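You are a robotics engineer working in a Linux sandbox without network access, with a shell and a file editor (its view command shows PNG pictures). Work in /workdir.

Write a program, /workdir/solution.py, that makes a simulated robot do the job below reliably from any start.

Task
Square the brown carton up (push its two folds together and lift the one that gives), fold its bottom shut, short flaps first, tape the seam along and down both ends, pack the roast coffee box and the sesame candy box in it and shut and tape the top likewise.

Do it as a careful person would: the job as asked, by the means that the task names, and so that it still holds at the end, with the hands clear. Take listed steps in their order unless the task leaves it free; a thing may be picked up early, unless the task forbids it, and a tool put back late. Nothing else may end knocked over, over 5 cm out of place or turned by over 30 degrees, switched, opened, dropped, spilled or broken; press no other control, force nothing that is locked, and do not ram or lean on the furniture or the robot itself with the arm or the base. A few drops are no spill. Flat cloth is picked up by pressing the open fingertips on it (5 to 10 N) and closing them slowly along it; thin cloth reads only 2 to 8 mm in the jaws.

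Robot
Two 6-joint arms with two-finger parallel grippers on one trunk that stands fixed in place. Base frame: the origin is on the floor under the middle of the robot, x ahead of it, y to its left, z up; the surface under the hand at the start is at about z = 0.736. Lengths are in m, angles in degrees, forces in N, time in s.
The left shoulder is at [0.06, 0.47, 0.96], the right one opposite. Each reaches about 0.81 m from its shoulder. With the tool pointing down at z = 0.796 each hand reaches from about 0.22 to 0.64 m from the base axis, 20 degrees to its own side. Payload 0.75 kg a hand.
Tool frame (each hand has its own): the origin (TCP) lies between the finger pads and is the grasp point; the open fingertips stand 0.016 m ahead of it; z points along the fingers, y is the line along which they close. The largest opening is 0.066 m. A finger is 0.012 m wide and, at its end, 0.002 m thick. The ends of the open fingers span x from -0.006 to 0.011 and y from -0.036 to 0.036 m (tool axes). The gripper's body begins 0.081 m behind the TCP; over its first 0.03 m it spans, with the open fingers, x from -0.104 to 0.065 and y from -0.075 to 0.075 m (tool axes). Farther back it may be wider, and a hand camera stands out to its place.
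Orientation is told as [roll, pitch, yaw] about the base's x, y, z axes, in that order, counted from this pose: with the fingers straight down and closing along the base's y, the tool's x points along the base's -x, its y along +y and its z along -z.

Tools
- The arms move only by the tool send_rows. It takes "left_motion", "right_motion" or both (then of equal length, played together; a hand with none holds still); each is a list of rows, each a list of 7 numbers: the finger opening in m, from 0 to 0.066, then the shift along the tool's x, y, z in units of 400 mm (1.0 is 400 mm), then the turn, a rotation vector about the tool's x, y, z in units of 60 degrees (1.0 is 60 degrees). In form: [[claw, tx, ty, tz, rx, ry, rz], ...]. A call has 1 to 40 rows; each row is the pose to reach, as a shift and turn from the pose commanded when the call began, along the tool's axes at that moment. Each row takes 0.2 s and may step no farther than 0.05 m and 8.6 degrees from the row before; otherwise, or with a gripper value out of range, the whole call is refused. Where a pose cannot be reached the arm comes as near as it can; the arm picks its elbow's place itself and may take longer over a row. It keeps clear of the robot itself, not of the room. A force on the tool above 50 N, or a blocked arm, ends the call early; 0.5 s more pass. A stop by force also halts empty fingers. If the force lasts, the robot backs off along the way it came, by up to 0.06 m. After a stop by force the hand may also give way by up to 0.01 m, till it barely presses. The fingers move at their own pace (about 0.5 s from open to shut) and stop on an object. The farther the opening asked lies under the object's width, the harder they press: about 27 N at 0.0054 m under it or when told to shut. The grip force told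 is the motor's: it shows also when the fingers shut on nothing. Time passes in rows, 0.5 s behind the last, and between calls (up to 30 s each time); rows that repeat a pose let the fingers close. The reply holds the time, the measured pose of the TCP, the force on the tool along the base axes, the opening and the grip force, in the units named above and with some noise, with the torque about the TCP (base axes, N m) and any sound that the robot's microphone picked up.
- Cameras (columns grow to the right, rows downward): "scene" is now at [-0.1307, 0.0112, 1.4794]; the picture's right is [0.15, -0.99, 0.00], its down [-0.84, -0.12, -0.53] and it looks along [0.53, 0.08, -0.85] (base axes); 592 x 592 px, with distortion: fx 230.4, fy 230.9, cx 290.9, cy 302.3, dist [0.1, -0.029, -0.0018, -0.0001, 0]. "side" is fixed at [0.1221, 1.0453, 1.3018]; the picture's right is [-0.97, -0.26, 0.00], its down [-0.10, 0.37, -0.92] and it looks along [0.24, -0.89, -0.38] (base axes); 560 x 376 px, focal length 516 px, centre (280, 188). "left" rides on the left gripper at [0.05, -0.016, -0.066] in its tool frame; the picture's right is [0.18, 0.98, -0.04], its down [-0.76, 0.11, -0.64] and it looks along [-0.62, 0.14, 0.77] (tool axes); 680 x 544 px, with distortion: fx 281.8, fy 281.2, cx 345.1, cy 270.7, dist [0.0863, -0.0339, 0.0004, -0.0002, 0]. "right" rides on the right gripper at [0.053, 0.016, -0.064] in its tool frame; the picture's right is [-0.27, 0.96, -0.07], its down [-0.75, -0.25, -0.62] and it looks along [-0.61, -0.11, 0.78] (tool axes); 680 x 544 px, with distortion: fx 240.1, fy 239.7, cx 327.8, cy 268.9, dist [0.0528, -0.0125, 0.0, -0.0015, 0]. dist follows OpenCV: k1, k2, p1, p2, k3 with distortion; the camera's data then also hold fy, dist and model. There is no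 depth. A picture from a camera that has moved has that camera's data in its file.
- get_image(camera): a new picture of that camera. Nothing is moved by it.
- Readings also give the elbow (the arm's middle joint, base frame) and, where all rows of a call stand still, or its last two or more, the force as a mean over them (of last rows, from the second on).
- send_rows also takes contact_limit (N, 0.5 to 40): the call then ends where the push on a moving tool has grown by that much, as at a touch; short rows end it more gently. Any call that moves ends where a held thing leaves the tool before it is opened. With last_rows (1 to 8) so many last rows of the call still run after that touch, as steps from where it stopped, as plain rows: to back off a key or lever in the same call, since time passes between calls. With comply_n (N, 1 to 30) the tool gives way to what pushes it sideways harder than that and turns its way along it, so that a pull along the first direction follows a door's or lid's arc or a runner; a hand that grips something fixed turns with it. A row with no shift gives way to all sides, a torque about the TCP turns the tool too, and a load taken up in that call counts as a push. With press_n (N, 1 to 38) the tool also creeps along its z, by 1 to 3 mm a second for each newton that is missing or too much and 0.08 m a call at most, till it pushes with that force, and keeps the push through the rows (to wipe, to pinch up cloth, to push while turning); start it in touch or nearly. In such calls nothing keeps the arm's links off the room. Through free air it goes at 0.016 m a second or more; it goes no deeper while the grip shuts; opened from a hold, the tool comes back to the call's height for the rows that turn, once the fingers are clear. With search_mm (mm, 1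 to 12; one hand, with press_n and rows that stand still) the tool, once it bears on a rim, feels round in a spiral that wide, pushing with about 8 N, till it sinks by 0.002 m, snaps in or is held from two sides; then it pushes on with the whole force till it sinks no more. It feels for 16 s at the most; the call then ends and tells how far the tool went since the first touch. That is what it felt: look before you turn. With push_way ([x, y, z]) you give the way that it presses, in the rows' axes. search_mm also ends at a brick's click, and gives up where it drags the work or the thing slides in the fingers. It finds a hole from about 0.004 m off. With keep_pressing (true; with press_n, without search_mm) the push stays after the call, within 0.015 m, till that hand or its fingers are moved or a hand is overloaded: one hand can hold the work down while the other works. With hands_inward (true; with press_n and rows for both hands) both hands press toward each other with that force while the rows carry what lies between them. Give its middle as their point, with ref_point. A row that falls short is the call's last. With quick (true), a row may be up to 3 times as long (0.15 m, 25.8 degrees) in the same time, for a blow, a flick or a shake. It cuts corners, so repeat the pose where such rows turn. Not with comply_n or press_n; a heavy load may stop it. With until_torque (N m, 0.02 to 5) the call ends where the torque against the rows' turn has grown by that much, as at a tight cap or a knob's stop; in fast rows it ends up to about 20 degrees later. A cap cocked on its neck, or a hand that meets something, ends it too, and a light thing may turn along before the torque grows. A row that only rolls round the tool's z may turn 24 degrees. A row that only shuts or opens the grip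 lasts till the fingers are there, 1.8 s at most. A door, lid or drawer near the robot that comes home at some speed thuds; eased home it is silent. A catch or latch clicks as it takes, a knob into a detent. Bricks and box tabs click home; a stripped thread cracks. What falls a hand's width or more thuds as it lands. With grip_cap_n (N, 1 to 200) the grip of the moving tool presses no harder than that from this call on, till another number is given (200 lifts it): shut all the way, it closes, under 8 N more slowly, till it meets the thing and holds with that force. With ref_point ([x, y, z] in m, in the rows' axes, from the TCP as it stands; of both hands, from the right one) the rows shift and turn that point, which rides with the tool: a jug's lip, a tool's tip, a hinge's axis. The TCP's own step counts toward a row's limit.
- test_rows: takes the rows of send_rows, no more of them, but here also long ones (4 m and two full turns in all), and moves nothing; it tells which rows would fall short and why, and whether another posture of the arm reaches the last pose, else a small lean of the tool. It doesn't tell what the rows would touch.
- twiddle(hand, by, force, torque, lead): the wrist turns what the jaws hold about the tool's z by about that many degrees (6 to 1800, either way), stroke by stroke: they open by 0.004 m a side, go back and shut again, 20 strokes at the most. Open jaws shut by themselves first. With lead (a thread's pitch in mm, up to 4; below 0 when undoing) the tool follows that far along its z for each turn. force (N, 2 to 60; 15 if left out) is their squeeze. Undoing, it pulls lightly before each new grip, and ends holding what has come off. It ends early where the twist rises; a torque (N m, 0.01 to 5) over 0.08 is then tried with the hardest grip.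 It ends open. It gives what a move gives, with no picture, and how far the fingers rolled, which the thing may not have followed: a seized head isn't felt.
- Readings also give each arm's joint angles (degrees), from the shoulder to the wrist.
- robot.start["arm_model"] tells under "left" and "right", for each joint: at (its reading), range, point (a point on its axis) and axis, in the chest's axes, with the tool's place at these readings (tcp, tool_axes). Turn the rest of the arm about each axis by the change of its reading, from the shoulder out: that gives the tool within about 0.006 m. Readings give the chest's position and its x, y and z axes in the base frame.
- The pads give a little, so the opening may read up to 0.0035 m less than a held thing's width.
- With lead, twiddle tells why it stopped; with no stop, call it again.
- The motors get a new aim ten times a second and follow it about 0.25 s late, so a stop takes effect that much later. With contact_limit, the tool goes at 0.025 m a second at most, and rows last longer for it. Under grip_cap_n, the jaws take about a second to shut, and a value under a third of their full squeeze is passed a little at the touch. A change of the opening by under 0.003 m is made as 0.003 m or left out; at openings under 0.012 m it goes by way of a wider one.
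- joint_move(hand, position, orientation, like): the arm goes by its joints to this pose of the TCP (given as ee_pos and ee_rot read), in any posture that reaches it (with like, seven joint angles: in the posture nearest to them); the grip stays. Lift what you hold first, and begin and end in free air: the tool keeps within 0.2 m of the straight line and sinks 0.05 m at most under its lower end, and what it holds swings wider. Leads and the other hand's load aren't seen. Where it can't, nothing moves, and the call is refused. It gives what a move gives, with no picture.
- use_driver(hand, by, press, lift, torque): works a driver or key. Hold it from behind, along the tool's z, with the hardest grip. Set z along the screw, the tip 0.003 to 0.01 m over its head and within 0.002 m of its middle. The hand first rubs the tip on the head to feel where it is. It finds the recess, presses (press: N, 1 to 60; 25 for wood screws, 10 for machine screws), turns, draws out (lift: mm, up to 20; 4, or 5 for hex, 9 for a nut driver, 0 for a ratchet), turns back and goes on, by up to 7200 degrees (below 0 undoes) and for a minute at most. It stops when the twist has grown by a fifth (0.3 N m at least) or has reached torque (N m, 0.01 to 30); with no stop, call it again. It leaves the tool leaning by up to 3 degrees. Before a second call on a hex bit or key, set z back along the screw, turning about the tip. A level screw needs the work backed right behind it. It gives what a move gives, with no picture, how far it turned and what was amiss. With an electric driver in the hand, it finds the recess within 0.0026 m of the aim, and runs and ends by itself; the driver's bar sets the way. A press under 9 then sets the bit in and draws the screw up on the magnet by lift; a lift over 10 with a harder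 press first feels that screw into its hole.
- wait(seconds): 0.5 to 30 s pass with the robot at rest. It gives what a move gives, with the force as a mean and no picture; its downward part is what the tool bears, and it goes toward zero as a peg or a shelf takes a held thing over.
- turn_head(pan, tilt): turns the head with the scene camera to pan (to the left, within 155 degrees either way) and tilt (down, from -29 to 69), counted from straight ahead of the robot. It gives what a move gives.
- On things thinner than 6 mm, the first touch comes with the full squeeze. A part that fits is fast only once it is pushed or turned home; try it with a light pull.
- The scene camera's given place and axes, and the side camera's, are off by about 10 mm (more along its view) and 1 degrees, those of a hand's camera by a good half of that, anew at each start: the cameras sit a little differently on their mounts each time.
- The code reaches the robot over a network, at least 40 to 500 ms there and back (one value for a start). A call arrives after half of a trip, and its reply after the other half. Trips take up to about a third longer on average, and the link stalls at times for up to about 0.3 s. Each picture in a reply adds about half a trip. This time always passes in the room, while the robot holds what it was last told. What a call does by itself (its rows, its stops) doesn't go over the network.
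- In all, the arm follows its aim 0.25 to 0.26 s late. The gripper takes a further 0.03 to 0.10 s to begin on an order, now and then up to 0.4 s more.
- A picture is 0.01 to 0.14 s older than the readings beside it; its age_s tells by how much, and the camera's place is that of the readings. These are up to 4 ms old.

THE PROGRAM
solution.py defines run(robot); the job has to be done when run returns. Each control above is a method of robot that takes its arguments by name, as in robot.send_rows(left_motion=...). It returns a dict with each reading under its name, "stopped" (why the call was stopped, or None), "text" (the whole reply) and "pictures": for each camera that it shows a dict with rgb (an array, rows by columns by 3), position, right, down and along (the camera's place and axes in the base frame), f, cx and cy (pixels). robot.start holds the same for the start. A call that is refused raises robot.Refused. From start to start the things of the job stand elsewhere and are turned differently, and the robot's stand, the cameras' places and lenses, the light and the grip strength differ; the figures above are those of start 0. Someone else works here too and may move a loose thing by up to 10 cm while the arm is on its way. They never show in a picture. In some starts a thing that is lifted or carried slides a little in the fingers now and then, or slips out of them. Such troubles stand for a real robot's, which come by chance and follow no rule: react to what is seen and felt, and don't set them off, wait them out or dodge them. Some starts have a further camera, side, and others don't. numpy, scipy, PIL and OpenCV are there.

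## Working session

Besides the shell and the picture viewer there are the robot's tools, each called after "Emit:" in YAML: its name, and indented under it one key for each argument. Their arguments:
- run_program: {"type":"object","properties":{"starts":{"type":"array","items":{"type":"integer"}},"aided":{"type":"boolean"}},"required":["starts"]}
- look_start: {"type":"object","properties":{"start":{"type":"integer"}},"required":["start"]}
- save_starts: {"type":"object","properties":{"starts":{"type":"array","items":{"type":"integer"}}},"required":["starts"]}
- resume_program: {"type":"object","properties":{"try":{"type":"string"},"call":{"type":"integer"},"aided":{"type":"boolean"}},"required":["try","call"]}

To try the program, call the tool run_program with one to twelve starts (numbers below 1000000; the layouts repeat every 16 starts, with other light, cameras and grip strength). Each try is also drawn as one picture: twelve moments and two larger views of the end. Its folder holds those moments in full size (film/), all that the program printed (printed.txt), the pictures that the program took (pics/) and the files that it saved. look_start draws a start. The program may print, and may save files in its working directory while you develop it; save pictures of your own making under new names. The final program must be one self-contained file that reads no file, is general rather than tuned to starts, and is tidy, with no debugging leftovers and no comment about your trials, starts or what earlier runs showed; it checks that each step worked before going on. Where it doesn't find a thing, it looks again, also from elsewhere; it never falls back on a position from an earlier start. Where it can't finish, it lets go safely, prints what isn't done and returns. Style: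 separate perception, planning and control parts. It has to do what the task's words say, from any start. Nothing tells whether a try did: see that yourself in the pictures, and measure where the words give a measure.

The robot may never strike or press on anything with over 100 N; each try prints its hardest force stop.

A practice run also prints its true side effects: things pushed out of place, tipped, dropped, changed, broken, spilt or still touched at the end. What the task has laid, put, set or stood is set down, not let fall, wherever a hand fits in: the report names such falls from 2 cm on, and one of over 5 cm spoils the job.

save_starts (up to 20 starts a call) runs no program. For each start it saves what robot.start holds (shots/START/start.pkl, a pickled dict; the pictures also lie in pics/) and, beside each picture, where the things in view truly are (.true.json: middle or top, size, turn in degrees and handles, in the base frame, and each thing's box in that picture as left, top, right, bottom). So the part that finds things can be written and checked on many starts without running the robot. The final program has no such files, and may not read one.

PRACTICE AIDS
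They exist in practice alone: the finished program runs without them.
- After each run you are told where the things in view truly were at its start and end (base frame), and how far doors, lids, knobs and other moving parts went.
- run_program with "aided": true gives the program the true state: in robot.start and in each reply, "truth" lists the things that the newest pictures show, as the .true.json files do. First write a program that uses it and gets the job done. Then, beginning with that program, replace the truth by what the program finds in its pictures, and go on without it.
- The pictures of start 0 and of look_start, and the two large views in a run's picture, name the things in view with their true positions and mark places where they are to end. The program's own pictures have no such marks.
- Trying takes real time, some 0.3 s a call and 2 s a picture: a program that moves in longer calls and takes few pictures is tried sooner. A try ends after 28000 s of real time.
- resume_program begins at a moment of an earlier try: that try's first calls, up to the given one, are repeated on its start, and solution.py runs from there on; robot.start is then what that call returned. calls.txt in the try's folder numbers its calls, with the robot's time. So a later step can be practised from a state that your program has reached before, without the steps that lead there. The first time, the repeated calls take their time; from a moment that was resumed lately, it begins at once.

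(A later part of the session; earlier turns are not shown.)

```bash
cd /workdir; cat dev/mk.sh; cat dev/walltorque.py; cat dev/strip.py
```

```text
#!/bin/bash
# usage: mk.sh "resume='056_start1/cal',last='room'"
cat > /workdir/solution.py <<EOT
import sys; sys.path.insert(0,'/workdir/dev')
from harness import *
def run(robot): go(robot,$1)
EOT
from harness import *
import glob
far=np.array([cos(26),-sin(26),0])
for run in sys.argv[1:]:
    H={int(l.split()[1]):''.join(w[0].upper() for w in l.split()[2:]) for l in open(f'/workdir/runs/{run}/log.txt') if 'heard' in l}
    g={int(l.split()[0]):(re.search(r' g([\d.]+)',l)[1],*map(int,re.search(r' nose\[(.*)\]',l)[1].split())) for l in open(f'/workdir/runs/{run}/log.txt') if '[roll' in l}
    s='';last=-99
    for r in recs(run):
        if r['arm']=='right' and r['where'].startswith('roll') and g[r['n']][1]>50:
            T=np.cross(far,Z)@r['F'][3:]
            if r['n']>last+9: s+=f'\n{run[:3]} {run[9:]}:'; T0=T
            else: s+=f" {g[r['n']][1]},{g[r['n']][3]}:{T-T0:.2f}{H.get(r['n'],'')}"
            last=r['n']
    print(s,end='')
print()
"""compact trace of the strips in a run's log"""
import sys,re
for run in sys.argv[1:]:
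    h=''; out=[]
    for l in open(f'/workdir/runs/{run}/log.txt'):
        if 'see_held_gun' in l or l.startswith('strip') or 'Trying' in l or 'bring_gun' in l and 'see_' in l: print(*out,sep='\n') if out else 0; out=[]; print(re.sub(r'\[\w+:.*?\] ','',l.strip(),1)[:170])
        elif 'heard' in l: h=''.join(w[0].upper() for w in l.split()[2:])
        elif ('lay_strip' in l or 'tape_' in l) and '] r ' in l and 'nose' in l: out.append(' '.join([l.split()[0],re.search(r'(?:lay_strip|tape_\w+):(\d+)',l)[1],re.search(r'lag.*?\]',l)[0],re.search(r'F\[.*?\]',l)[0],re.search(r'nose(\[.*\])',l)[1],h])); h=''
        elif 'true[' in l and out and 'true' not in out[-1]: out[-1]+=' '+re.search(r'true\[.*\]',l)[0]+' c'+re.search(r'\[.*?\]',l)[0]+re.search(r'\]\),(.*?)\)',l)[1]
```

```bash
cd /workdir; sed -n 560,860p src/h_job.py
```

```text
            return [by_corner(carton.rim, angle) for angle in np.linspace(carton.upper[3], 58, 6)]

        self.take_flaps(OPEN_SPREAD, {left: way})
        rim = self.carton.rim
        rig.move(left.to(*way(self.carton)))
        for angle, lag, gap in ((63, 15, 0.014), (70, 38, 0.024), (80, 65, 0.03), (90, 102, 0.03), (91, 114, 0.03)):
            rig.steer(left.to(by_corner(rim, angle, lag, gap), grip=gap), most=6)
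        left.ease()
        rig.move(left.to(push=-8 * Z))
        right.ease()
        above = raised(right.aim, 0.04)
        rig.move(right.to(above, shift(*-0.04 * rim[:3, 1]) @ backed(above, 0.08), grip=0.04), speed=0.08)
        for share, gap in ((0.3, 0.027), (0.3, 0.02), (0.5, 0.012), (1, 0)):
            rig.move(left.to(blend(left.aim, on_left_flap(rim, 0), share), grip=gap), speed=0.04)

    def press_left_flap(self):
        """Presses it down again after it has sprung up part of the way."""
        rig, left = self.rig, self.left
        guess, *others = (replace(self.carton, upper=(86, 86, angle, 51)) for angle in (-45, 0, 51))
        rim = self.see_carton(guess, OPEN_SPREAD, or_else=others).rim
        above, *way = (on_left_flap(rim @ shift(y=0.4 * height), height) for height in (0.08, 0.045, 0.02, 0))
        self.travel(left, above, *way, grip=0)
        rig.steer(left.to(*way), most=5)
        left.ease()

    def fold_right_flap(self):
        """Ends with the open left hand astride the seam, holding both long flaps down."""
        rig, left, right = self.rig, self.left, self.right
        if not left.push.any():
            self.press_left_flap()
        rig.move(left.to(push=-28 * Z))
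        rim = self.see_carton(replace(self.carton, upper=(90, 90, self.carton.upper[2], 90)), OPEN_SPREAD).rim
        _, across, height = apply(inverse(rim) @ left.pose, TIP * Z)
        require(across > 0.008 and abs(height) < 0.018, "the left hand slid off its flap")
        sweep = [on_right_flap(rim, angle) for angle in (-45, -15, 5, 25, 45, 62, 78)] + [on_right_flap(rim, 90, 0.05)]
        self.travel(right, on_right_flap(rim, -65, 0.095), *sweep, grip=0)
        rig.steer(right.to(*sweep), most=7)
        right.ease()
        rig.move(right.to(push=-15 * Z))
        rig.move(left.to(push=-3 * Z))
        for share in np.linspace(0, 1, 5):
            tool = blend(on_left_flap(rim, 0.012), astride_seam(rim, 0.012), share)
            rig.move(left.to(tool, grip=share * OPEN), speed=0.05)
        rig.steer(left.to(astride_seam(rim, 0), push=-8 * Z), most=3)
        rig.move(left.to(push=-28 * Z), right.to(push=0))
        rig.move(right.to(backed(right.aim, 0.12)))
        self.park(right)
        self.see_carton(replace(self.carton, upper=SHUT), SHUT_SPREAD)
        require(self.seam_is_held(), "the carton got away from under the left hand")

    def seam_is_held(self):
        return close_to(self.left.aim, astride_seam(self.carton.rim, 0), 0.03, 15)

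    def fold(self):
        self.splay(self.places.sealing)
        self.fold_short_flaps()
        self.fold_left_flap()
        self.attempt(self.fold_right_flap)

    # Taping

    def grip_gun(self, grip, *onward):
        """Shuts the right hand on the handle of the resting gun, unless that turns out to have been moved."""
        rig, right, expected = self.rig, self.right, self.gun
        self.travel(right, raised(expected @ grip, 0.1), expected @ grip, *onward, grip=OPEN)
        if not close_to(self.see_gun(right), expected, 0.015, 8):
            return False
        tool, width = self.gun @ grip, np.ptp(gun_shape(inverse(grip))[0][:, 1])
        rig.steer(right.to(raised(tool, 0.055), grip=width + 0.028), most=2, speed=0.08)
        rig.reach_down(right, tool)
        rig.move(right.to(grip=0), hold=4)
        require(abs(right.gap - width) < 0.006, "the fingers missed the tape gun")
        return True

    def release_gun(self, base, opening, *exits):
        rig, right = self.rig, self.right
        self.gun, self.gun_grip, right.cargo = base, None, right.NOTHING
        right.ease()
        rig.move(right.to(), hold=1)
        rig.move(right.to(grip=opening), hold=2)
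        rig.move(right.to(*exits))

    def drag_gun(self, tools, end):
        """Draws a gun whose handle is out of reach nearer, with the fingertips pressed on its roll."""
        rig, right, (above, down, drawn) = self.rig, self.right, tools
        self.travel(right, *tools, grip=0)
        rig.steer(right.to(above, down), most=2)
        rig.move(right.to(push=-20 * Z))
        rig.steer(right.to(drawn), speed=0.04, again=1)
        right.ease()
        rig.move(right.to(right.pose, push=0))
        rig.move(right.to(raised(right.aim, 0.08)))
        self.gun = end

    def slide_gun(self, goal):
        """Slides or tips the resting gun toward a goal, and tells by what change of its pose that would be undone."""
        right, start = self.right, self.gun
        strokes = GunStrokes(right.model, self.room, self.things("tape gun"))
        stroke = strokes.toward(start, goal)
        if stroke is None:
            self.drag_gun(*strokes.drag(start))
        elif self.grip_gun(stroke.grip, *stroke.tools, *stroke.exits):
            self.rig.steer(right.to(*stroke.tools), most=4, again=1)
            self.release_gun(stroke.end, OPEN, *stroke.exits)
        else:
            return np.eye(4)
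        return inverse(self.gun) @ start

    def lift_gun(self):
        """Picks the gun up; where it lies awkwardly for the grip that it is worked with, it is slid a little first."""
        self.see_gun()
        for _ in range(5):
            place = next(gun_places(self.right.model, self.gun, GUN_GRIP, 7), None)
            require(place is not None, "the tape gun is out of reach")
            if not close_to(place, self.gun, 0.001, 1):
                place = next(gun_places(self.right.model, self.gun, GUN_GRIP, 15), place)
                self.gun_way_back = self.slide_gun(place) @ self.gun_way_back
            elif self.grip_gun(GUN_GRIP):
                self.gun_home, self.gun = self.gun, None
                self.hold_gun(GUN_GRIP)
                self.rig.move(self.right.to(raised(self.right.aim, 0.06)), speed=0.04)
                return self.hold_gun(about_hold(turn_y(-4)) @ GUN_GRIP)
        raise Failure("the tape gun does not stay in its place")

    def bring_gun(self):
        """Brings the gun upright to the carton's far end."""
        rim = self.see_carton(self.carton, SHUT_SPREAD).rim
        way = (rolling(rim @ shift(y=-0.13), 0.14, 0.02, 0), rolling(rim, 0.14, -TAIL, 0),
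               rolling(rim, 0, 0, 0), rolling(rim, -0.126, -TAIL, 58))
        self.travel(self.right, *(gun @ self.gun_grip for gun in way))
        self.see_held_gun()

    def hold_gun(self, grip):
        self.gun_grip = grip
        self.right.cargo = Cargo(filling_spheres(gun_bulk(np.eye(4)), grip), grip[2, :3], GUN_WEIGHT,
                                 apply(inverse(grip), GUN_MIDDLE), apply(inverse(grip), ROLLER))

    def see_held_gun(self):
        base = find_held_gun(self.sight.look(self.right), self.right.pose @ inverse(self.gun_grip))
        require(base is not None, "the tape gun does not sit in the hand")
        self.hold_gun(inverse(base) @ self.right.pose)

    def return_gun(self):
        right, places = self.right, (self.gun_home @ about_hold(turn_z(turn)) for turn in (0, 5, -5, 10, -10))
        tools = ([raised(place @ self.gun_grip, height) for height in (0.05, 0.015, 0)] for place in places)
        way = next((way for way in tools if best_path(right.model, way, PARKED)), None)
        require(way, "the tape gun's place is out of reach")
        self.travel(right, *way)
        require(right.holds, "the tape gun has left the fingers")
        self.rig.steer(right.to(*way[1:]), most=3, speed=0.04)
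        self.release_gun(way[-1] @ inverse(self.gun_grip), 0.05, raised(way[-1], 0.08))

    def restore_gun(self):
        """Sees to it that the gun lies where it is due: it is laid down there, or else slid there and turned over."""
        if self.gun_home is None:
            return
        if self.gun_grip is not None:
            self.return_gun()
        for _ in range(10):
            if close_to(self.see_gun(), self.gun_home, 0.02, 13):
                self.gun_home, self.gun_way_back = None, inverse(self.gun) @ self.gun_home @ self.gun_way_back
                return
            self.slide_gun(self.gun_home)
            self.park(self.right)
        raise Failure("the tape gun is not back in its place")

    def gun_tool(self, along, height, tilt=0, across=0.0):
        return rolling(self.carton.rim @ shift(y=across), along, height, tilt) @ self.gun_grip

    def roll(self, along, height, tilt, ahead=0, down=0, across=0.0):
        """Takes the roller to a point, pushing toward the far end and downward, and tells where it has got to."""
        right, rim = self.right, self.carton.rim
        tool = self.gun_tool(along, height, tilt, across)
        self.rig.move(right.to(tool, push=ahead * rim[:3, 0] - down * Z), speed=0.035)
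        return apply(inverse(rim) @ right.pose, right.cargo.nose)

    def tape_far_end(self):
        """Rolls up the wall and over its edge, allowing for the grip's give and for the arm's drift to the left."""
        rig, wall, across = self.rig, END + ROLLER_RADIUS, -0.006
        rig.listen()
        way = self.gun_tool(0.145, -0.02, across=-0.08), self.gun_tool(0.14, -TAIL)
        rig.steer(self.right.to(*way), most=2, speed=0.08)
        require("thud" not in rig.listen(), "the tape gun has slid in the hand")
        self.roll(wall, -TAIL, 0)
        for force in (6, 8, 10):
            pressed = self.roll(wall, -TAIL, 0, -force)[0]
            if "rip" in rig.listen():
                break
        else:
            raise Failure("the tape does not take")
        self.right.ease()
        give = np.clip(wall - pressed - 0.005, 0, 0.008)
        on_wall = self.roll(wall - give, -0.012, 6, -force, across=across / 3)[0]
        for height in np.arange(-0.004, 0.03, 0.003):
            roller = self.roll(wall - 0.004 - give / 2, height, 6, -force, across=across)
            if roller[0] < on_wall - 0.009:
                break
        for height in max(height, roller[2] - 0.002) + np.arange(0, 0.013, 0.003):
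            if self.roll(0.108 - give / 2, height, 6, -5, across=across)[0] < on_wall - 0.014:
                return self.roll(0.095, ROLLER_RADIUS, 6, -4, 4, across)
        raise Failure("the roller is caught at the carton's edge")

    def tape_seam(self):
        """Rolls along the seam; once the tape holds the flaps, the left hand makes way and presses beside it."""
        rig, left, rim = self.rig, self.left, self.carton.rim
        self.roll(0.06, ROLLER_RADIUS, 5, -2, 8, across=-0.002)
        self.roll(0.02, ROLLER_RADIUS, 5, -2, 12, across=-0.002)
        require("rip" in rig.listen(), "the tape does not unwind")
        rig.move(left.to(push=0))
        rig.move(left.to(raised(left.aim, 0.03)))
        rig.move(left.to(shift(*0.07 * rim[:3, 1]) @ left.aim, beside_seam(rim, 0.025), grip=0))
        rig.move(left.to(beside_seam(rim, 0.005)), speed=0.06)
        rig.move(left.to(push=-25 * Z))
        self.roll(-0.03, ROLLER_RADIUS, 25, down=6)
        self.roll(-0.08, ROLLER_RADIUS, 45, down=6)

    def tape_near_end(self):
        """Rolls over the edge and down the wall, and tips the gun until its blade has cut the tape."""
        rig, wall = self.rig, -END - ROLLER_RADIUS
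        on_top = self.roll(-0.105, ROLLER_RADIUS, 58, down=6)[2]
        for along in np.arange(-0.111, -0.14, -0.003):
            if self.roll(along, 0, 58, down=6)[2] < on_top - 0.015:
                break
        wall = np.clip(self.roll(wall, -0.02, 58, 4.5)[0], wall, wall + 0.008)
        self.roll(wall, -0.035, 58, 6)
        rig.listen()
        for tilt in (45, 40, 35, 30):
            self.roll(wall, -0.039, tilt, 4)
            if "snap" in rig.listen():
                break
        else:
            raise Failure("the tape was not cut")
        away = self.gun_tool(-0.15, 0.01 - TAIL, tilt), self.gun_tool(-0.16, 0.04, tilt, -0.04)
        rig.move(self.right.to(*away, push=0), speed=0.05)
        rig.move(self.left.to(push=0))
        rig.move(self.left.to(backed(self.left.aim, 0.1)))

    def hold_seam(self):
        """Sets the left hand astride the seam again."""
        self.let_go(self.left)
        rim = self.see_carton(self.carton, SHUT_SPREAD).rim
        self.travel(self.left, astride_seam(rim, 0.07), astride_seam(rim, 0), grip=OPEN)
        self.rig.steer(self.left.to(astride_seam(rim, 0), push=-8 * Z), most=3)
        self.rig.move(self.left.to(push=-28 * Z))

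    def tape(self):
        if not self.seam_is_held():
            self.hold_seam()
        if self.gun_grip is None:
            self.restore_gun()
            self.lift_gun()
        self.bring_gun()
        self.tape_far_end()
        self.tape_seam()
        self.tape_near_end()
        try:
            self.attempt(self.restore_gun)
        except Failure:
            self.let_go(self.right)
        self.check_seal()

    def check_seal(self):
        """Looks at the seam and the near end from the head, and at the far end from the right hand."""
        right, rim = self.right, self.see_carton(self.carton, SHUT_SPREAD).rim
        seam = [(along, 0, CARD / 2) for along in np.linspace(-0.1, 0.1, 21)]
        near, far = ([(along, 0, -depth) for depth in np.linspace(0.008, 0.03, 6)] for along in (-END, END))
        view = self.views_of("carton")[0]
        require(taped_share(view, rim, seam) > 0.9, "the seam is not taped all along")
        require(taped_share(view, rim, near) > 0.8, "the near end is not taped")
        eyes = apply(rim, [(0.23, -0.13, 0.1), (0.21, -0.15, 0.09), (0.19, -0.17, 0.06)])
        require(any(taped_share(view, self.see_carton(self.carton, SHUT_SPREAD, right).rim, far) > 0.8
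                    for view in self.peer(right, eyes, apply(rim, far[-1]), -Z)), "the far end is not taped")
        self.park(right)

    # Packing

    def push_over_to_left(self):
        """Pushes the carton to where the left hand can lie level at its side."""
        rig, right, goal = self.rig, self.right, self.places.turning
        foot = raised(self.see_carton(self.carton, SHUT_SPREAD).middle, -HALF_TUBE)
        way = unit(foot[:3, 1] + goal[:3, 1]) * max(0.01, (goal - foot)[1, 3])
        goal = pose(foot[:3, 3] + way, goal[:3, :3])
        self.travel(right, clamping(foot, -1, 0, 0.12, 0.035), clamping(goal, -1, 0, 0.088), grip=OPEN)
        rig.move(right.to(clamping(foot, -1, 0, 0.088, 0.01), clamping(goal, -1, 0, 0.088)), speed=0.04)
        rig.move(right.to(clamping(goal, -1, 0, 0.088, 0.02)))
        self.see_carton(replace(self.carton, middle=raised(goal, HALF_TUBE)), SHUT_SPREAD)

    def turn_over(self):
        rig, left, right, goal = self.rig, self.left, self.right, self.places.turned
        hands = ((left, 1), (right, -1))
        stages = ((0, 0.115), (20, 0.15), (45, 0.162), (90, 0.155), (135, 0.162), (160, 0.15), (180, 0.11))

        def way(side):
            return [clamping(foot, side, *stage) for stage in stages] + [clamping(goal, side, 180, 0.105)]

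        self.push_over_to_left()
        foot = raised(self.carton.middle, -HALF_TUBE)
        for arm, side in hands:
            self.travel(arm, clamping(foot, side, 0, 0.12, 0.035), *way(side), grip=0.05 * (side > 0))
        expected, foot = foot, raised(self.see_carton(self.carton, SHUT_SPREAD).middle, -HALF_TUBE)
        require(close_to(foot, expected, 0.015, 6), "the carton was moved")
```

```bash
cd /workdir; cat src/g_control.py; ls runs | tail -30
```

```text
# ----------------------------------------------------------------------------
# Control: the soft joints are led ahead by what their load and friction take
# ----------------------------------------------------------------------------

@dataclass
class Move:
    arm: "Arm"
    poses: list
    grip: float
    push: np.ndarray


@dataclass
class Cargo:
    """What a hand carries, in its tool frame: its bulk, its upper side, its weight, and where it presses."""

    spheres: np.ndarray
    top: tuple = (0, 0, 0)
    weight: float = 0.0
    middle: tuple = (0, 0, 0)
    nose: tuple = (0, 0, 0)


class Arm:
    """What an arm reads, where it is meant to be, and what it has been told so as to get there."""

    GIVE = np.array([0.9, 0.3, 0.3, 1.1, 0.5, 4.0])
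    SAG = np.array([0.75, 0.165, 0.2, 0.8, 0.35, 2.5])
    FRICTION = np.array([0.25, 0.06, 0.28, 0.15, 0.1, 0.37])
    LOAD_FRICTION = np.array([0.1, 0.107, 0.11, 0.15, 0.05, 0.0])
    NOTHING = Cargo(np.zeros((0, 4)))
    EMPTY_GAP = 0.0012

    def __init__(self, name, start):
        self.name = name
        self.told = self.model = Kinematics(name, start)
        self.cargo = self.NOTHING
        self.read(start)
        self.grip = min(self.gap, OPEN)
        self.stay()

    def read(self, reply):
        self.q = np.delete(reply[self.name + "_joint angles"], 2)
        self.gap, self.force = reply[self.name + "_finger_gap"], reply[self.name + "_ft_force"]

    def stopped(self):
        """After a stop the robot orders about what holds the arm where it is; later rows count from there."""
        order = self.q - self.SAG * self.told.weight_torques(self.q)
        self.sent, self.adrift = self.told.tool(order), True
        return order

    def stay(self):
        self.aim_q, self.order_q = self.q, self.stopped()
        self.push, self.bias, self.way = np.zeros(3), np.zeros(6), np.zeros(6)

    @property
    def pose(self):
        return self.model.tool(self.q)

    @property
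    def aim(self):
        return self.model.tool(self.aim_q)

    @property
    def lag(self):
        return (self.aim - self.pose)[:3, 3]

    @property
    def holds(self):
        return self.grip == 0 and self.gap > self.EMPTY_GAP

    @property
    def grounded(self):
        return self.force[2] > 12

    def spheres(self, q):
        links = self.model.links(q)
        carried = np.c_[apply(links[4], self.cargo.spheres[:, :3]), self.cargo.spheres[:, 3]]
        return np.r_[arm_spheres(links, self.grip), carried]

    def to(self, *poses, grip=None, push=None):
        """A move through these poses; the opening and the force to push with stay unless given."""
        return Move(self, list(poses) or [self.aim], self.grip if grip is None else grip,
                    self.push if push is None else push * np.ones(3))

    def lead(self, q, push):
        """Sets the joint angles to order so that the arm comes to rest at q, pushing."""
        jacobian = self.told.jacobian(q)
        self.way = np.clip(self.way + (q - self.aim_q + self.SAG * ((push - self.push) @ jacobian[:3])) / 0.15, -1, 1)
        axes, weight = self.told.tool(q)[:3, :3], -self.cargo.weight * Z
        torque = np.cross(axes @ self.cargo.middle, weight) - np.cross(axes @ self.cargo.nose, push)
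        load = self.told.weight_torques(q) + np.r_[weight - push, torque] @ jacobian
        self.aim_q, self.push = q, push
        self.order_q = q - self.SAG * load + (self.FRICTION + self.LOAD_FRICTION * abs(load)) * self.way + self.bias

    def force_of(self, bias):
        return np.linalg.lstsq(self.told.jacobian(self.q)[:3].T, bias / self.GIVE, rcond=None)[0]

    def insist(self, most):
        """Leads further by what the joints fell short, up to so many newtons."""
        bias = self.bias + 0.8 * (self.aim_q - self.q)
        self.bias = bias * min(1, most / (norm(self.force_of(bias)) + 1e-9))

    def ease(self, keep_force=False):
        self.push = self.push + keep_force * self.force_of(self.bias)
        self.bias = np.zeros(6)


class Rig:
    """Both arms and the cameras."""

    MOST_ROWS = 40

    def __init__(self, robot):
        self.robot = robot
        self.left, self.right = self.arms = [Arm(name, robot.start) for name in HANDS]
        self.heard = ""

    def other(self, arm):
        return self.right if arm is self.left else self.left

    def call(self, name, **arguments):
        reply = getattr(self.robot, name)(**arguments)
        self.heard += " " + str(reply.get("heard") or "")
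        if "left_ee_pos" in reply:
            for arm in self.arms:
                arm.read(reply)
        return reply

    def halt(self, reason, moving):
        """After a stop the arms that moved stay where they are, and the other one takes up its hold again."""
        for arm in self.arms:
            if arm in moving or arm.name + " hand" in reason:
                arm.stay()
        if self.send(self.resumed({})):
            for arm in self.arms:
                arm.stay()
        raise Stopped(reason)

    def listen(self):
        """What has been heard since the last time of asking."""
        heard, self.heard = self.heard, ""
        return heard

    def picture(self, camera):
        return self.call("get_image", camera=camera)["pictures"][camera]

    def wait(self, seconds):
        self.call("wait", seconds=seconds)

    def anchor(self, arm):
        """Gives the arm its order anew as an absolute one, so that later rows count from a known pose."""
        tool = arm.told.tool(arm.order_q)
        with suppress(self.robot.Refused):
            reply = self.call("joint_move", hand=arm.name, position=tool[:3, 3].tolist(),
                              orientation=told_angles(tool).tolist(), like=np.insert(arm.order_q, 2, 0).tolist())
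            arm.sent, arm.adrift = tool, False
            if reply["stopped"]:
                self.halt(reply["stopped"], [arm])

    def send(self, orders, **options):
        """Sends each arm its list of (pose, opening), and tells why the robot stopped, if it did."""
        motions = {}
        for arm, rows in orders.items():
            steps = [(inverse(arm.sent) @ tool, grip) for tool, grip in rows]
            motions[arm.name + "_motion"] = [
                np.r_[grip, step[:3, 3] / 0.4, rotation_between(np.eye(4), step) / 60].tolist() for step, grip in steps]
        try:
            reply = self.call("send_rows", **motions, **options)
        except self.robot.Refused as refusal:
            for arm in orders:
                arm.aim_q = arm.order_q = arm.q
            raise Stopped(str(refusal)) from refusal
        for arm, rows in orders.items():
            arm.sent, arm.grip = rows[-1]
        if "out of reach" in reply["text"] and not reply["stopped"]:
            for arm in orders:
                arm.stay()
            raise FellShort("a pose was out of reach")
        return reply["stopped"]

    def perform(self, orders, **options):
        """Sends lists of any length. A stop because open or empty fingers came off something is passed over."""
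        while any(orders.values()):
            holding = [arm for arm, rows in orders.items() if arm.holds and rows[-1][1] == 0]
            stop = self.send({arm: rows[:self.MOST_ROWS] for arm, rows in orders.items()}, **options)
            parted = re.search(r"row (\d+).*held thing left", stop or "")
            if not stop:
                orders = {arm: rows[self.MOST_ROWS:] for arm, rows in orders.items()}
            elif parted and all(self.other(arm).name + " hand" in stop for arm in holding):
                orders, options = self.resumed({arm: rows[int(parted[1]) - 1:] for arm, rows in orders.items()}), {}
            else:
                self.halt(stop, orders)

    def resumed(self, orders):
        """What is left of stopped orders, with a lead-in from where both hands have come to rest."""
        orders = {arm: orders.get(arm) or [(arm.sent, arm.grip)] for arm in self.arms}
        for arm in self.arms:
            arm.stopped()
        count = max(steps_between(arm.sent, rows[0][0], 0.03, 6) for arm, rows in orders.items())
        return {arm: [(blend(arm.sent, rows[0][0], step / count), rows[0][1]) for step in range(1, count)]
                + padded(rows, max(map(len, orders.values()))) for arm, rows in orders.items()}

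    def play(self, tracks, **options):
        """Leads each arm through its list of (joint angles, opening, push), all of one length."""
        orders = {arm: [] for arm in tracks}
        for points in zip(*tracks.values()):
            starts = [arm.order_q for arm in tracks]
            for arm, (q, _, push) in zip(tracks, points):
                arm.lead(q, push)
            count = max(rows_between(arm.told, start, arm.order_q) for arm, start in zip(tracks, starts))
            for arm, start, (_, grip, _) in zip(tracks, starts, points):
                orders[arm] += [(arm.told.tool(q), grip) for q in np.linspace(start, arm.order_q, count + 1)[1:]]
        self.perform(orders, **options)

    def move(self, *moves, speed=0.1, turn=25, hold=0, **options):
        """Takes the hands together along straight lines; hold adds rows at the end, for the fingers."""
        legs = max(len(move.poses) for move in moves)
        ways = [padded([move.arm.aim] + move.poses, legs + 1) for move in moves]
        counts = [max(steps_between(way[leg], way[leg + 1], speed * ROW_TIME, turn * ROW_TIME) for way in ways)
                  for leg in range(legs)]
        ramp = max(1, *(int(norm(move.push - move.arm.push) / 3) for move in moves))
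        tracks = {}
        for move, way in zip(moves, ways):
            arm = move.arm
            path = follow(arm.model, arm.aim_q, way, counts)
            if path is None:
                raise Failure(f"the {arm.name} hand cannot reach {way[-1][:3, 3].round(2)}")
            tracks[arm] = [(q, move.grip, arm.push + (move.push - arm.push) * min(1, row / ramp))
                           for row, q in enumerate(padded(path, max(len(path), ramp) + hold), 1)]
        self.play(tracks, **options)

    def steer(self, *moves, most=8, again=0, speed=0.05):
        """Like move, but makes up after each pose for what the hands were pushed aside."""
        legs = max(len(move.poses) for move in moves) + again
        for leg in range(legs):
            self.move(*(replace(move, poses=[padded(move.poses, legs)[leg]]) for move in moves), speed=speed)
            for move in moves:
                move.arm.insist(most)

    def reach_down(self, arm, tool):
        """Takes open fingers round a thing, feeling whether they come down on it."""
        for short in (0.012, 0):
            self.move(arm.to(backed(tool, short)), speed=0.05, contact_limit=35)
            if norm(arm.lag) > 0.009:
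                raise Stopped("the fingers came down on something")

    def hoist(self, arm, height):
        """Lifts a load; an arm that is stretched too far to bear it draws it nearer first."""
        homeward = shift(*0.03 * unit((arm.model.shoulder - arm.aim[:3, 3]) * (1, 1, 0)))
        self.move(arm.to(raised(arm.aim, 0.025)), speed=0.05)
        for _ in range(4):
            if arm.lag[2] > 0.009:
                self.move(arm.to(homeward @ arm.aim), speed=0.05)
        self.move(arm.to(raised(arm.aim, height - 0.025)), speed=0.05)

    def swing(self, arm, path, grip=None):
        """Takes one arm through a list of joint angles, with a pause at each so that it cuts no corner."""
        self.play({arm: [(q, arm.grip if grip is None else grip, np.zeros(3)) for q in np.repeat(path, 2, axis=0)]})
        if arm.adrift:
            self.anchor(arm)


class Sight:
    """Takes pictures and turns them into views, with the cameras where the calibration puts them."""

    def __init__(self, rig):
        self.rig, self.scene_camera = rig, None
        self.whites = {name: [] for name in ("scene", *HANDS)}

    def shot(self, arm=None):
        name = arm.name if arm else "scene"
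        picture = self.rig.picture(name)
        camera, q = told_camera(picture), None
        if arm:
            q = arm.told.nearest(camera @ inverse(arm.told.mount), arm.q)
            q = arm.q if q is None else q
            camera = arm.model.camera(q)
        elif self.scene_camera is not None:
            camera = self.scene_camera
        whites = self.whites[name]
        view = View(picture, camera, np.median(whites, axis=0) if len(whites) > 2 else None)
        whites.append(view.white)
        view.hide(np.vstack([arm_spheres(each.model.links(each.q), each.gap) for each in self.rig.arms]))
        return name, q, view

    def look(self, *arms):
        """Views from the head and from these hands."""
        self.rig.wait(0.5)
        return [self.shot(arm)[2] for arm in (None, *arms)]
124_start257
124_start258
124_start259
124_start260
124_start261
125_start250
125_start252
125_start259
126_start259
127_start259
128_start259
129_start262
129_start263
129_start264
129_start265
129_start266
129_start267
129_start268
129_start269
129_start270
129_start271
129_start272
129_start273
130_start263
130_start264
130_start268
130_start271
131_start263
132_start263
133_start263
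```

```bash
cd /workdir/dev; python3 walltorque.py 130_start263 131_start263 132_start263 130_start264 130_start268 2>&1 | cut -c1-420; grep -n "def strips" -A28 harness.py; grep -n "def adopt_unaided" -A16 harness.py
```

```text
130 263: 113,-44:1.02R 112,-15:0.61 112,-2:0.73 112,-2:0.65 111,3:0.78R 109,9:0.61R 107,9:0.63 105,10:0.59 105,13:0.48 97,17:0.28 79,17:-0.05 75,17:0.02R 54,17:0.09R
130 263: 115,-44:0.89R 112,-14:0.63 112,-6:0.76R 113,-2:0.80 112,1:0.78 110,10:0.64 106,13:0.56 105,15:0.45 97,19:0.22 80,19:-0.02 79,19:-0.01R 57,19:0.04R
131 263: 112,-43:0.88RSR 110,-15:0.56 108,-5:0.65 108,-1:0.73 108,0:0.69 108,4:0.64 105,12:0.46 101,15:0.42 99,18:0.38 84,22:0.09 79,21:0.04 57,21:0.08
131 263: 113,-42:0.86RSR 111,-15:0.66 111,-4:0.84SR 111,-2:0.82 110,1:0.83 110,5:0.76 104,13:0.60 103,16:0.45 100,19:0.32 82,20:0.00 79,20:-0.01R 56,19:0.07R
132 263: 112,-42:0.89R 107,-15:0.73SR 104,-6:0.70 105,-1:0.51 104,2:0.49 104,4:0.51 104,8:0.34 102,12:0.26 101,15:0.20 99,18:0.18 98,21:0.16 95,23:0.09 76,23:-0.05 77,23:-0.07SR 59,22:0.07R
132 263: 114,-43:0.90R 109,-14:0.65SR 106,-7:0.71R 106,-2:0.51 106,2:0.48 106,5:0.51 106,9:0.49 104,12:0.29 101,17:0.21 100,18:0.22 98,22:0.11 79,23:-0.09 80,22:-0.08 59,22:0.03
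130 264: 120,-44:1.12R 118,-17:0.86R 117,-3:0.99R 117,-1:0.91 111,9:0.76R 103,15:0.28 76,15:0.02 74,16:-0.01R 54,16:0.07R
130 264: 118,-43:1.05R 116,-15:0.75R 116,-4:0.89 115,-1:0.89 110,8:0.96R 110,9:0.77 108,13:0.47 87,17:0.09 79,16:0.03 76,16:0.06R 57,17:0.07R
130 268: 120,-45:1.14R 120,-16:0.79R 117,3:0.58R 114,7:0.73 112,10:0.61 105,13:0.19 80,13:-0.07 75,14:-0.05R 55,14:0.01R
130 268: 120,-42:1.05R 119,-15:0.81R 118,-2:0.90 115,2:0.82R 111,9:0.63 92,15:0.06 81,15:-0.06 75,15:-0.05R 57,16:-0.01R
169:def strips(n):
170-    """lays n strips one after the other, telling what the check says of each"""
171-    def f(J):
172-        for i in range(n):
173-            try: J.tape(); log('strip ok',G['n'],show=True)
174-            except Failure as e: log('strip',G['n'],e,show=True); J.let_go(J.right)
175-    return f
176-def probes(J):
177-    J.hold_seam()
178-    for i in range(3):
179-        try: J.lift_gun(); J.bring_gun(); break
180-        except Failure as e: J.let_go(J.right); J.gun_home=None
181-    R=J.rig; w=END+ROLLER_RADIUS
182-    R.steer(J.right.to(J.gun_tool(.145,-.02,across=-.08),J.gun_tool(.14,-.03)),most=2,speed=.08)
183-    for z,t,a in [(-.02,t,0) for t in(-6,0,3,6,9,12,16)]+[(-.035,t,0) for t in(0,3,6,9)]+[(-.005,t,0) for t in(0,6,12)]+[(-.02,0,a) for a in(.006,.012,.018,.026,-.012,-.018,-.026)]:
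184-        J.roll(.14,z,t,across=a); J.roll(w,z,t,across=a); R.listen(); s=''
185-        for f in(6,9):
186-            p=J.roll(w,z,t,-f,across=a); h=R.listen().strip(); s+=f' {f}N {mm(p)} {h};'
187-            if h: break
188-        R.picture('scene'); log(z,t,a,s,true_roller(),show=True); J.roll(.14,z,t,across=a)
162:def adopt_unaided(then):
163-    """takes over from a moment of an unaided run at which both hands are free"""
164-    def f(J):
165-        J.rig.wait(.5)
166-        for a in J.rig.arms: a.grip=0 if a.gap<.002 else min(OPEN,a.gap); a.stay(); J.rig.anchor(a)
167-        J.see_carton(J.carton,SHUT_SPREAD); J.see_gun(); then(J)
168-    return f
169-def strips(n):
170-    """lays n strips one after the other, telling what the check says of each"""
171-    def f(J):
172-        for i in range(n):
173-            try: J.tape(); log('strip ok',G['n'],show=True)
174-            except Failure as e: log('strip',G['n'],e,show=True); J.let_go(J.right)
175-    return f
176-def probes(J):
177-    J.hold_seam()
178-    for i in range(3):
```

```bash
cd /workdir/dev; python3 strip.py 132_start263 | cut -c1-150 | head -120
```

```text
strip 826 stopped in row 8 (right hand): the held thing left the tool; the commanded pose is now the measured one
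845 see_carton [ 0.391 -0.075  0.795] h-27.3 tilt0 c91 [90 90 90 90] err [0 0 0][ 0 -1  0][0 0 0] | bbf=90 btf=90 bw=92 ftf=90 rtf=90 rw=88 sup [0.94]
849 see_held_gun in hand [ 6  1 -3] [ 0.6 -3.2 -0. ] err [1 3 5] handle [0 2 6] sup [0.67, 0.65] 0.5s
850 741 lag[ 0 -2  1] F[-7 -2 -4] [145 -79 -21] 
851 741 lag[ 0 -1  1] F[-8 -4 -5] [139   0 -44] 
852 743 lag[1 1 1] F[ 9  4 -5] [126  -2 -44]  true[128  -5 -50] c[ 357, -144,  794] 152.0, 90
854 745 lag[ 8 -8  0] F[ 8  0 -5] [112   3 -42] R true[126   1 -52] c[ 357, -144,  794] 152.0, 90
856 752 lag[ 5 -7  3] F[11  2 -5] [107   1 -15] SR true[124   4 -22] c[ 357, -144,  794] 152.0, 90
858 754 lag[ 7 -8  2] F[ 8  2 -5] [104  -3  -6]  true[125   1 -15] c[ 357, -144,  794] 152.0, 90
860 754 lag[ 6 -8  0] F[ 2 -2 -9] [105  -2  -1]  true[125   1  -9] c[ 357, -144,  794] 152.0, 90
862 754 lag[ 6 -8  0] F[ 2 -2 -8] [104  -2   2]  true[126   4  -6] c[ 357, -144,  794] 152.0, 90
864 754 lag[ 6 -8  1] F[ 3 -1 -8] [104  -2   4]  true[127   2  -5] c[ 357, -144,  794] 152.0, 90
866 754 lag[ 5 -8  1] F[ 3 -1 -7] [104  -1   8]  true[123   3   1] c[ 357, -144,  794] 152.0, 90
868 754 lag[ 7 -9  0] F[ 1  0 -8] [102  -1  12]  true[125   4   3] c[ 357, -144,  794] 152.0, 90
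870 754 lag[  7 -10  -1] F[ 1 -1 -7] [101   0  15]  true[120   4   6] c[ 357, -144,  794] 152.0, 90
872 754 lag[  8 -12   0] F[ 2  0 -8] [99  0 18]  true[118   6   8] c[ 357, -144,  794] 152.0, 90
874 754 lag[  9 -12  -1] F[ 2 -1 -8] [98  0 21]  true[116   4  12] c[ 357, -144,  794] 152.0, 90
876 754 lag[ 11 -13   0] F[ 0 -1 -8] [95  0 23]  true[97  6 15] c[ 357, -144,  794] 152.0, 90
878 758 lag[ 15 -18   1] F[ 8  4 -2] [76  3 23]  true[81  9 14] c[ 357, -144,  794] 152.0, 90
880 759 lag[  9 -12 -11] F[6 3 5] [77  5 23] SR true[81  9 14] c[ 357, -144,  794] 152.0, 90
882 765 lag[  1  -2 -10] F[5 1 8] [59  4 22] R true[61  9 14] c[ 357, -144,  794] 152.0, 90
884 766 lag[ -1  -3 -10] F[4 1 9] [20  6 22] R true[23  9 14] c[ 357, -144,  794] 152.0, 90
891 773 lag[-5  1 -7] F[2 1 6] [-23   4  20] RRR true[-19   6  13] c[ 357, -144,  794] 152.0, 90
893 774 lag[-2  0 -1] F[ 0 -5  1] [-79   1  13] R true[-70   3  12] c[ 357, -144,  794] 152.0, 90
895 779 lag[-1  0  1] F[ 1 -8  1] [-105    0    9] RR true[-96   4  12] c[ 357, -144,  794] 152.0, 90
897 781 lag[ 0 -2 -3] F[ 1 -7  4] [-112    3    4]  true[-97   4  12] c[ 357, -144,  794] 152.0, 90
899 781 lag[-3  0 -3] F[ 2 -5  2] [-112    2    3]  true[-97   4  13] c[ 357, -144,  794] 152.0, 90
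901 781 lag[-3  0 -2] F[ 2 -6  2] [-114    1    2]  true[-97   2  12] c[ 357, -144,  794] 152.0, 90
903 781 lag[-4  1 -2] F[ 2 -7  2] [-116    1    2]  true[-100    4   12] c[ 357, -144,  794] 152.0, 90
905 781 lag[-4  0 -2] F[ 2 -7  2] [-120    2    2]  true[-102    2   13] c[ 357, -144,  794] 152.0, 90
907 781 lag[-4  0 -3] F[ 2 -7  3] [-123    2    3]  true[-106    3   12] c[ 357, -144,  794] 152.0, 90
909 781 lag[-4  0 -2] F[ 2 -7  2] [-126    1    2]  true[-108    3   13] c[ 357, -144,  794] 152.0, 90
911 781 lag[-3 -1 -2] F[ 1 -7  2] [-130    2    2]  true[-122    5    5] c[ 357, -144,  794] 152.0, 90
913 781 lag[2 1 9] F[ 2 -7 -4] [-139   -4  -12]  true[-136    4  -18] c[ 357, -144,  794] 152.0, 90
915 783 lag[-3  0  2] F[-4  3 -1] [-123    1  -21] R true[-126    9  -36] c[ 357, -144,  794] 152.0, 90
917 784 lag[-4 -1  1] F[-7  4 -2] [-119    2  -35] RSR true[-127   10  -55] c[ 358, -144,  794] 152.0, 90
919 787 lag[-4  0 -1] F[-4 10 -6] [-118    1  -37] S true[-128    8  -53] c[ 358, -144,  794] 152.0, 90
921 793 lag[-1  1  2] F[ 1  1 -8] [-158  -42   38] 
strip 958 the far end is not taped
982 see_carton [ 0.392 -0.076  0.795] h-27.2 tilt0 c91 [90 90 90 90] err [-1  0  0][-1  0  0][-1  0  0] | bbf=90 btf=90 bw=92 ftf=90 rtf=90 rw=88 sup 
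986 see_held_gun in hand [ 6  2 -2] [ 0.7 -2.3 -0.1] err [1 3 5] handle [0 2 6] sup [0.62, 0.62] 0.5s
987 741 lag[-2 -1  0] F[-6 -2 -6] [146 -78 -20] 
988 741 lag[ 0 -2  2] F[-7 -4 -5] [138   0 -45] 
989 743 lag[1 0 1] F[ 9  4 -4] [125  -1 -44]  true[128  -7 -50] c[ 359, -145,  794] 152.0, 90
991 745 lag[ 6 -8  0] F[11  1 -4] [114   3 -43] R true[126   0 -51] c[ 359, -145,  794] 152.0, 90
993 752 lag[ 5 -6  3] F[11  3 -5] [109   1 -14] SR true[124   3 -22] c[ 359, -145,  794] 152.0, 90
995 754 lag[ 7 -7  4] F[10  2 -5] [106  -4  -7] R true[125   1 -16] c[ 359, -145,  794] 152.0, 90
997 754 lag[ 6 -8  1] F[ 4 -1 -7] [106  -3  -2]  true[126   5 -11] c[ 359, -145,  794] 152.0, 90
999 754 lag[ 6 -8  1] F[ 3 -1 -8] [106  -2   2]  true[126   5  -7] c[ 359, -145,  794] 152.0, 90
1001 754 lag[ 5 -8  1] F[ 2 -1 -8] [106  -2   5]  true[125   3  -4] c[ 359, -145,  794] 152.0, 90
1003 754 lag[ 6 -8  0] F[ 2 -1 -8] [106  -1   9]  true[125   6   1] c[ 359, -145,  794] 152.0, 90
1005 754 lag[ 6 -9 -1] F[ 2 -1 -8] [104   0  12]  true[123   6   4] c[ 359, -145,  794] 152.0, 90
1007 754 lag[  8 -11  -3] F[ 1 -2 -7] [101   1  17]  true[119   8   8] c[ 359, -145,  794] 152.0, 90
1009 754 lag[  9 -11   0] F[ 1  0 -6] [100   1  18]  true[119   7   9] c[ 359, -145,  794] 152.0, 90
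1011 754 lag[ 10 -12  -1] F[ 1  0 -8] [98  1 22]  true[114   9  13] c[ 359, -145,  794] 152.0, 90
1013 758 lag[ 14 -16  -3] F[8 4 0] [79  3 23]  true[86 12 14] c[ 359, -145,  794] 152.0, 90
1015 759 lag[  7 -10  -9] F[6 2 4] [80  4 22]  true[84 13 15] c[ 359, -145,  794] 152.0, 90
1017 765 lag[  1  -3 -10] F[6 1 8] [59  4 22]  true[62 11 14] c[ 359, -145,  794] 152.0, 90
1019 766 lag[  0  -4 -10] F[ 4  2 10] [20  6 22]  true[23 12 14] c[ 359, -145,  794] 152.0, 90
1026 773 lag[-4  0 -6] F[2 0 6] [-24   4  19] RRR true[-17   9  14] c[ 359, -145,  794] 152.0, 90
1028 774 lag[-3  0  0] F[ 0 -6  1] [-78   2  12] R true[-68   5  14] c[ 359, -145,  794] 152.0, 90
1030 779 lag[-1  0  1] F[ 1 -6  1] [-105    1   10] RR true[-96   4  12] c[ 359, -145,  794] 152.0, 90
1032 781 lag[-1 -1 -4] F[ 1 -6  4] [-110    4    5]  true[-96   6  13] c[ 359, -145,  794] 152.0, 90
1034 781 lag[-2 -1 -3] F[ 2 -6  3] [-113    3    2]  true[-96   6  13] c[ 359, -145,  794] 152.0, 90
1036 781 lag[-4  0 -1] F[ 2 -7  2] [-113    1    1]  true[-98   5  12] c[ 359, -145,  794] 152.0, 90
1038 781 lag[-3  0 -2] F[ 2 -7  3] [-118    1    1]  true[-101    4   12] c[ 359, -145,  794] 152.0, 90
1040 781 lag[-4  0 -1] F[ 2 -6  1] [-120    1    1]  true[-103    4   12] c[ 359, -145,  794] 152.0, 90
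1042 781 lag[-4  0 -2] F[ 2 -7  2] [-123    1    1]  true[-107    5   12] c[ 359, -145,  794] 152.0, 90
1044 781 lag[-5  0 -2] F[ 2 -7  1] [-125    1    1]  true[-108    4   13] c[ 359, -145,  794] 152.0, 90
1046 781 lag[ 1 -1  1] F[ 0 -5  0] [-134    0   -2]  true[-135    7  -13] c[ 359, -145,  794] 152.0, 90
1048 781 lag[2 0 9] F[ 1 -8 -3] [-141   -4  -13]  true[-136    5  -17] c[ 359, -145,  794] 152.0, 90
1050 783 lag[-4 -1  2] F[-4  2 -2] [-122    2  -21]  true[-127   11  -37] c[ 359, -145,  794] 152.0, 90
1052 784 lag[-4 -1  2] F[-6  4 -1] [-118    2  -36] RSR true[-127    7  -56] c[ 359, -145,  794] 152.0, 90
1054 787 lag[-4  1  0] F[-2 10 -6] [-117    1  -39] S true[-129    5  -56] c[ 359, -145,  794] 152.0, 90
1056 793 lag[-1  1  3] F[ 0  1 -8] [-158  -42   37] 
strip ok 1081/workdir/dev/strip.py:6: DeprecationWarning: 'count' is passed as positional argument
  if 'see_held_gun' in l or l.startswith('strip') or 'Trying' in l or 'bring_gun' in l and 'see_' in l: print(*out,sep='\n') if out else 0; out=[]; print(re.sub(r'\[\w+:.*?\] ','',l.strip(),1)[:170])
```

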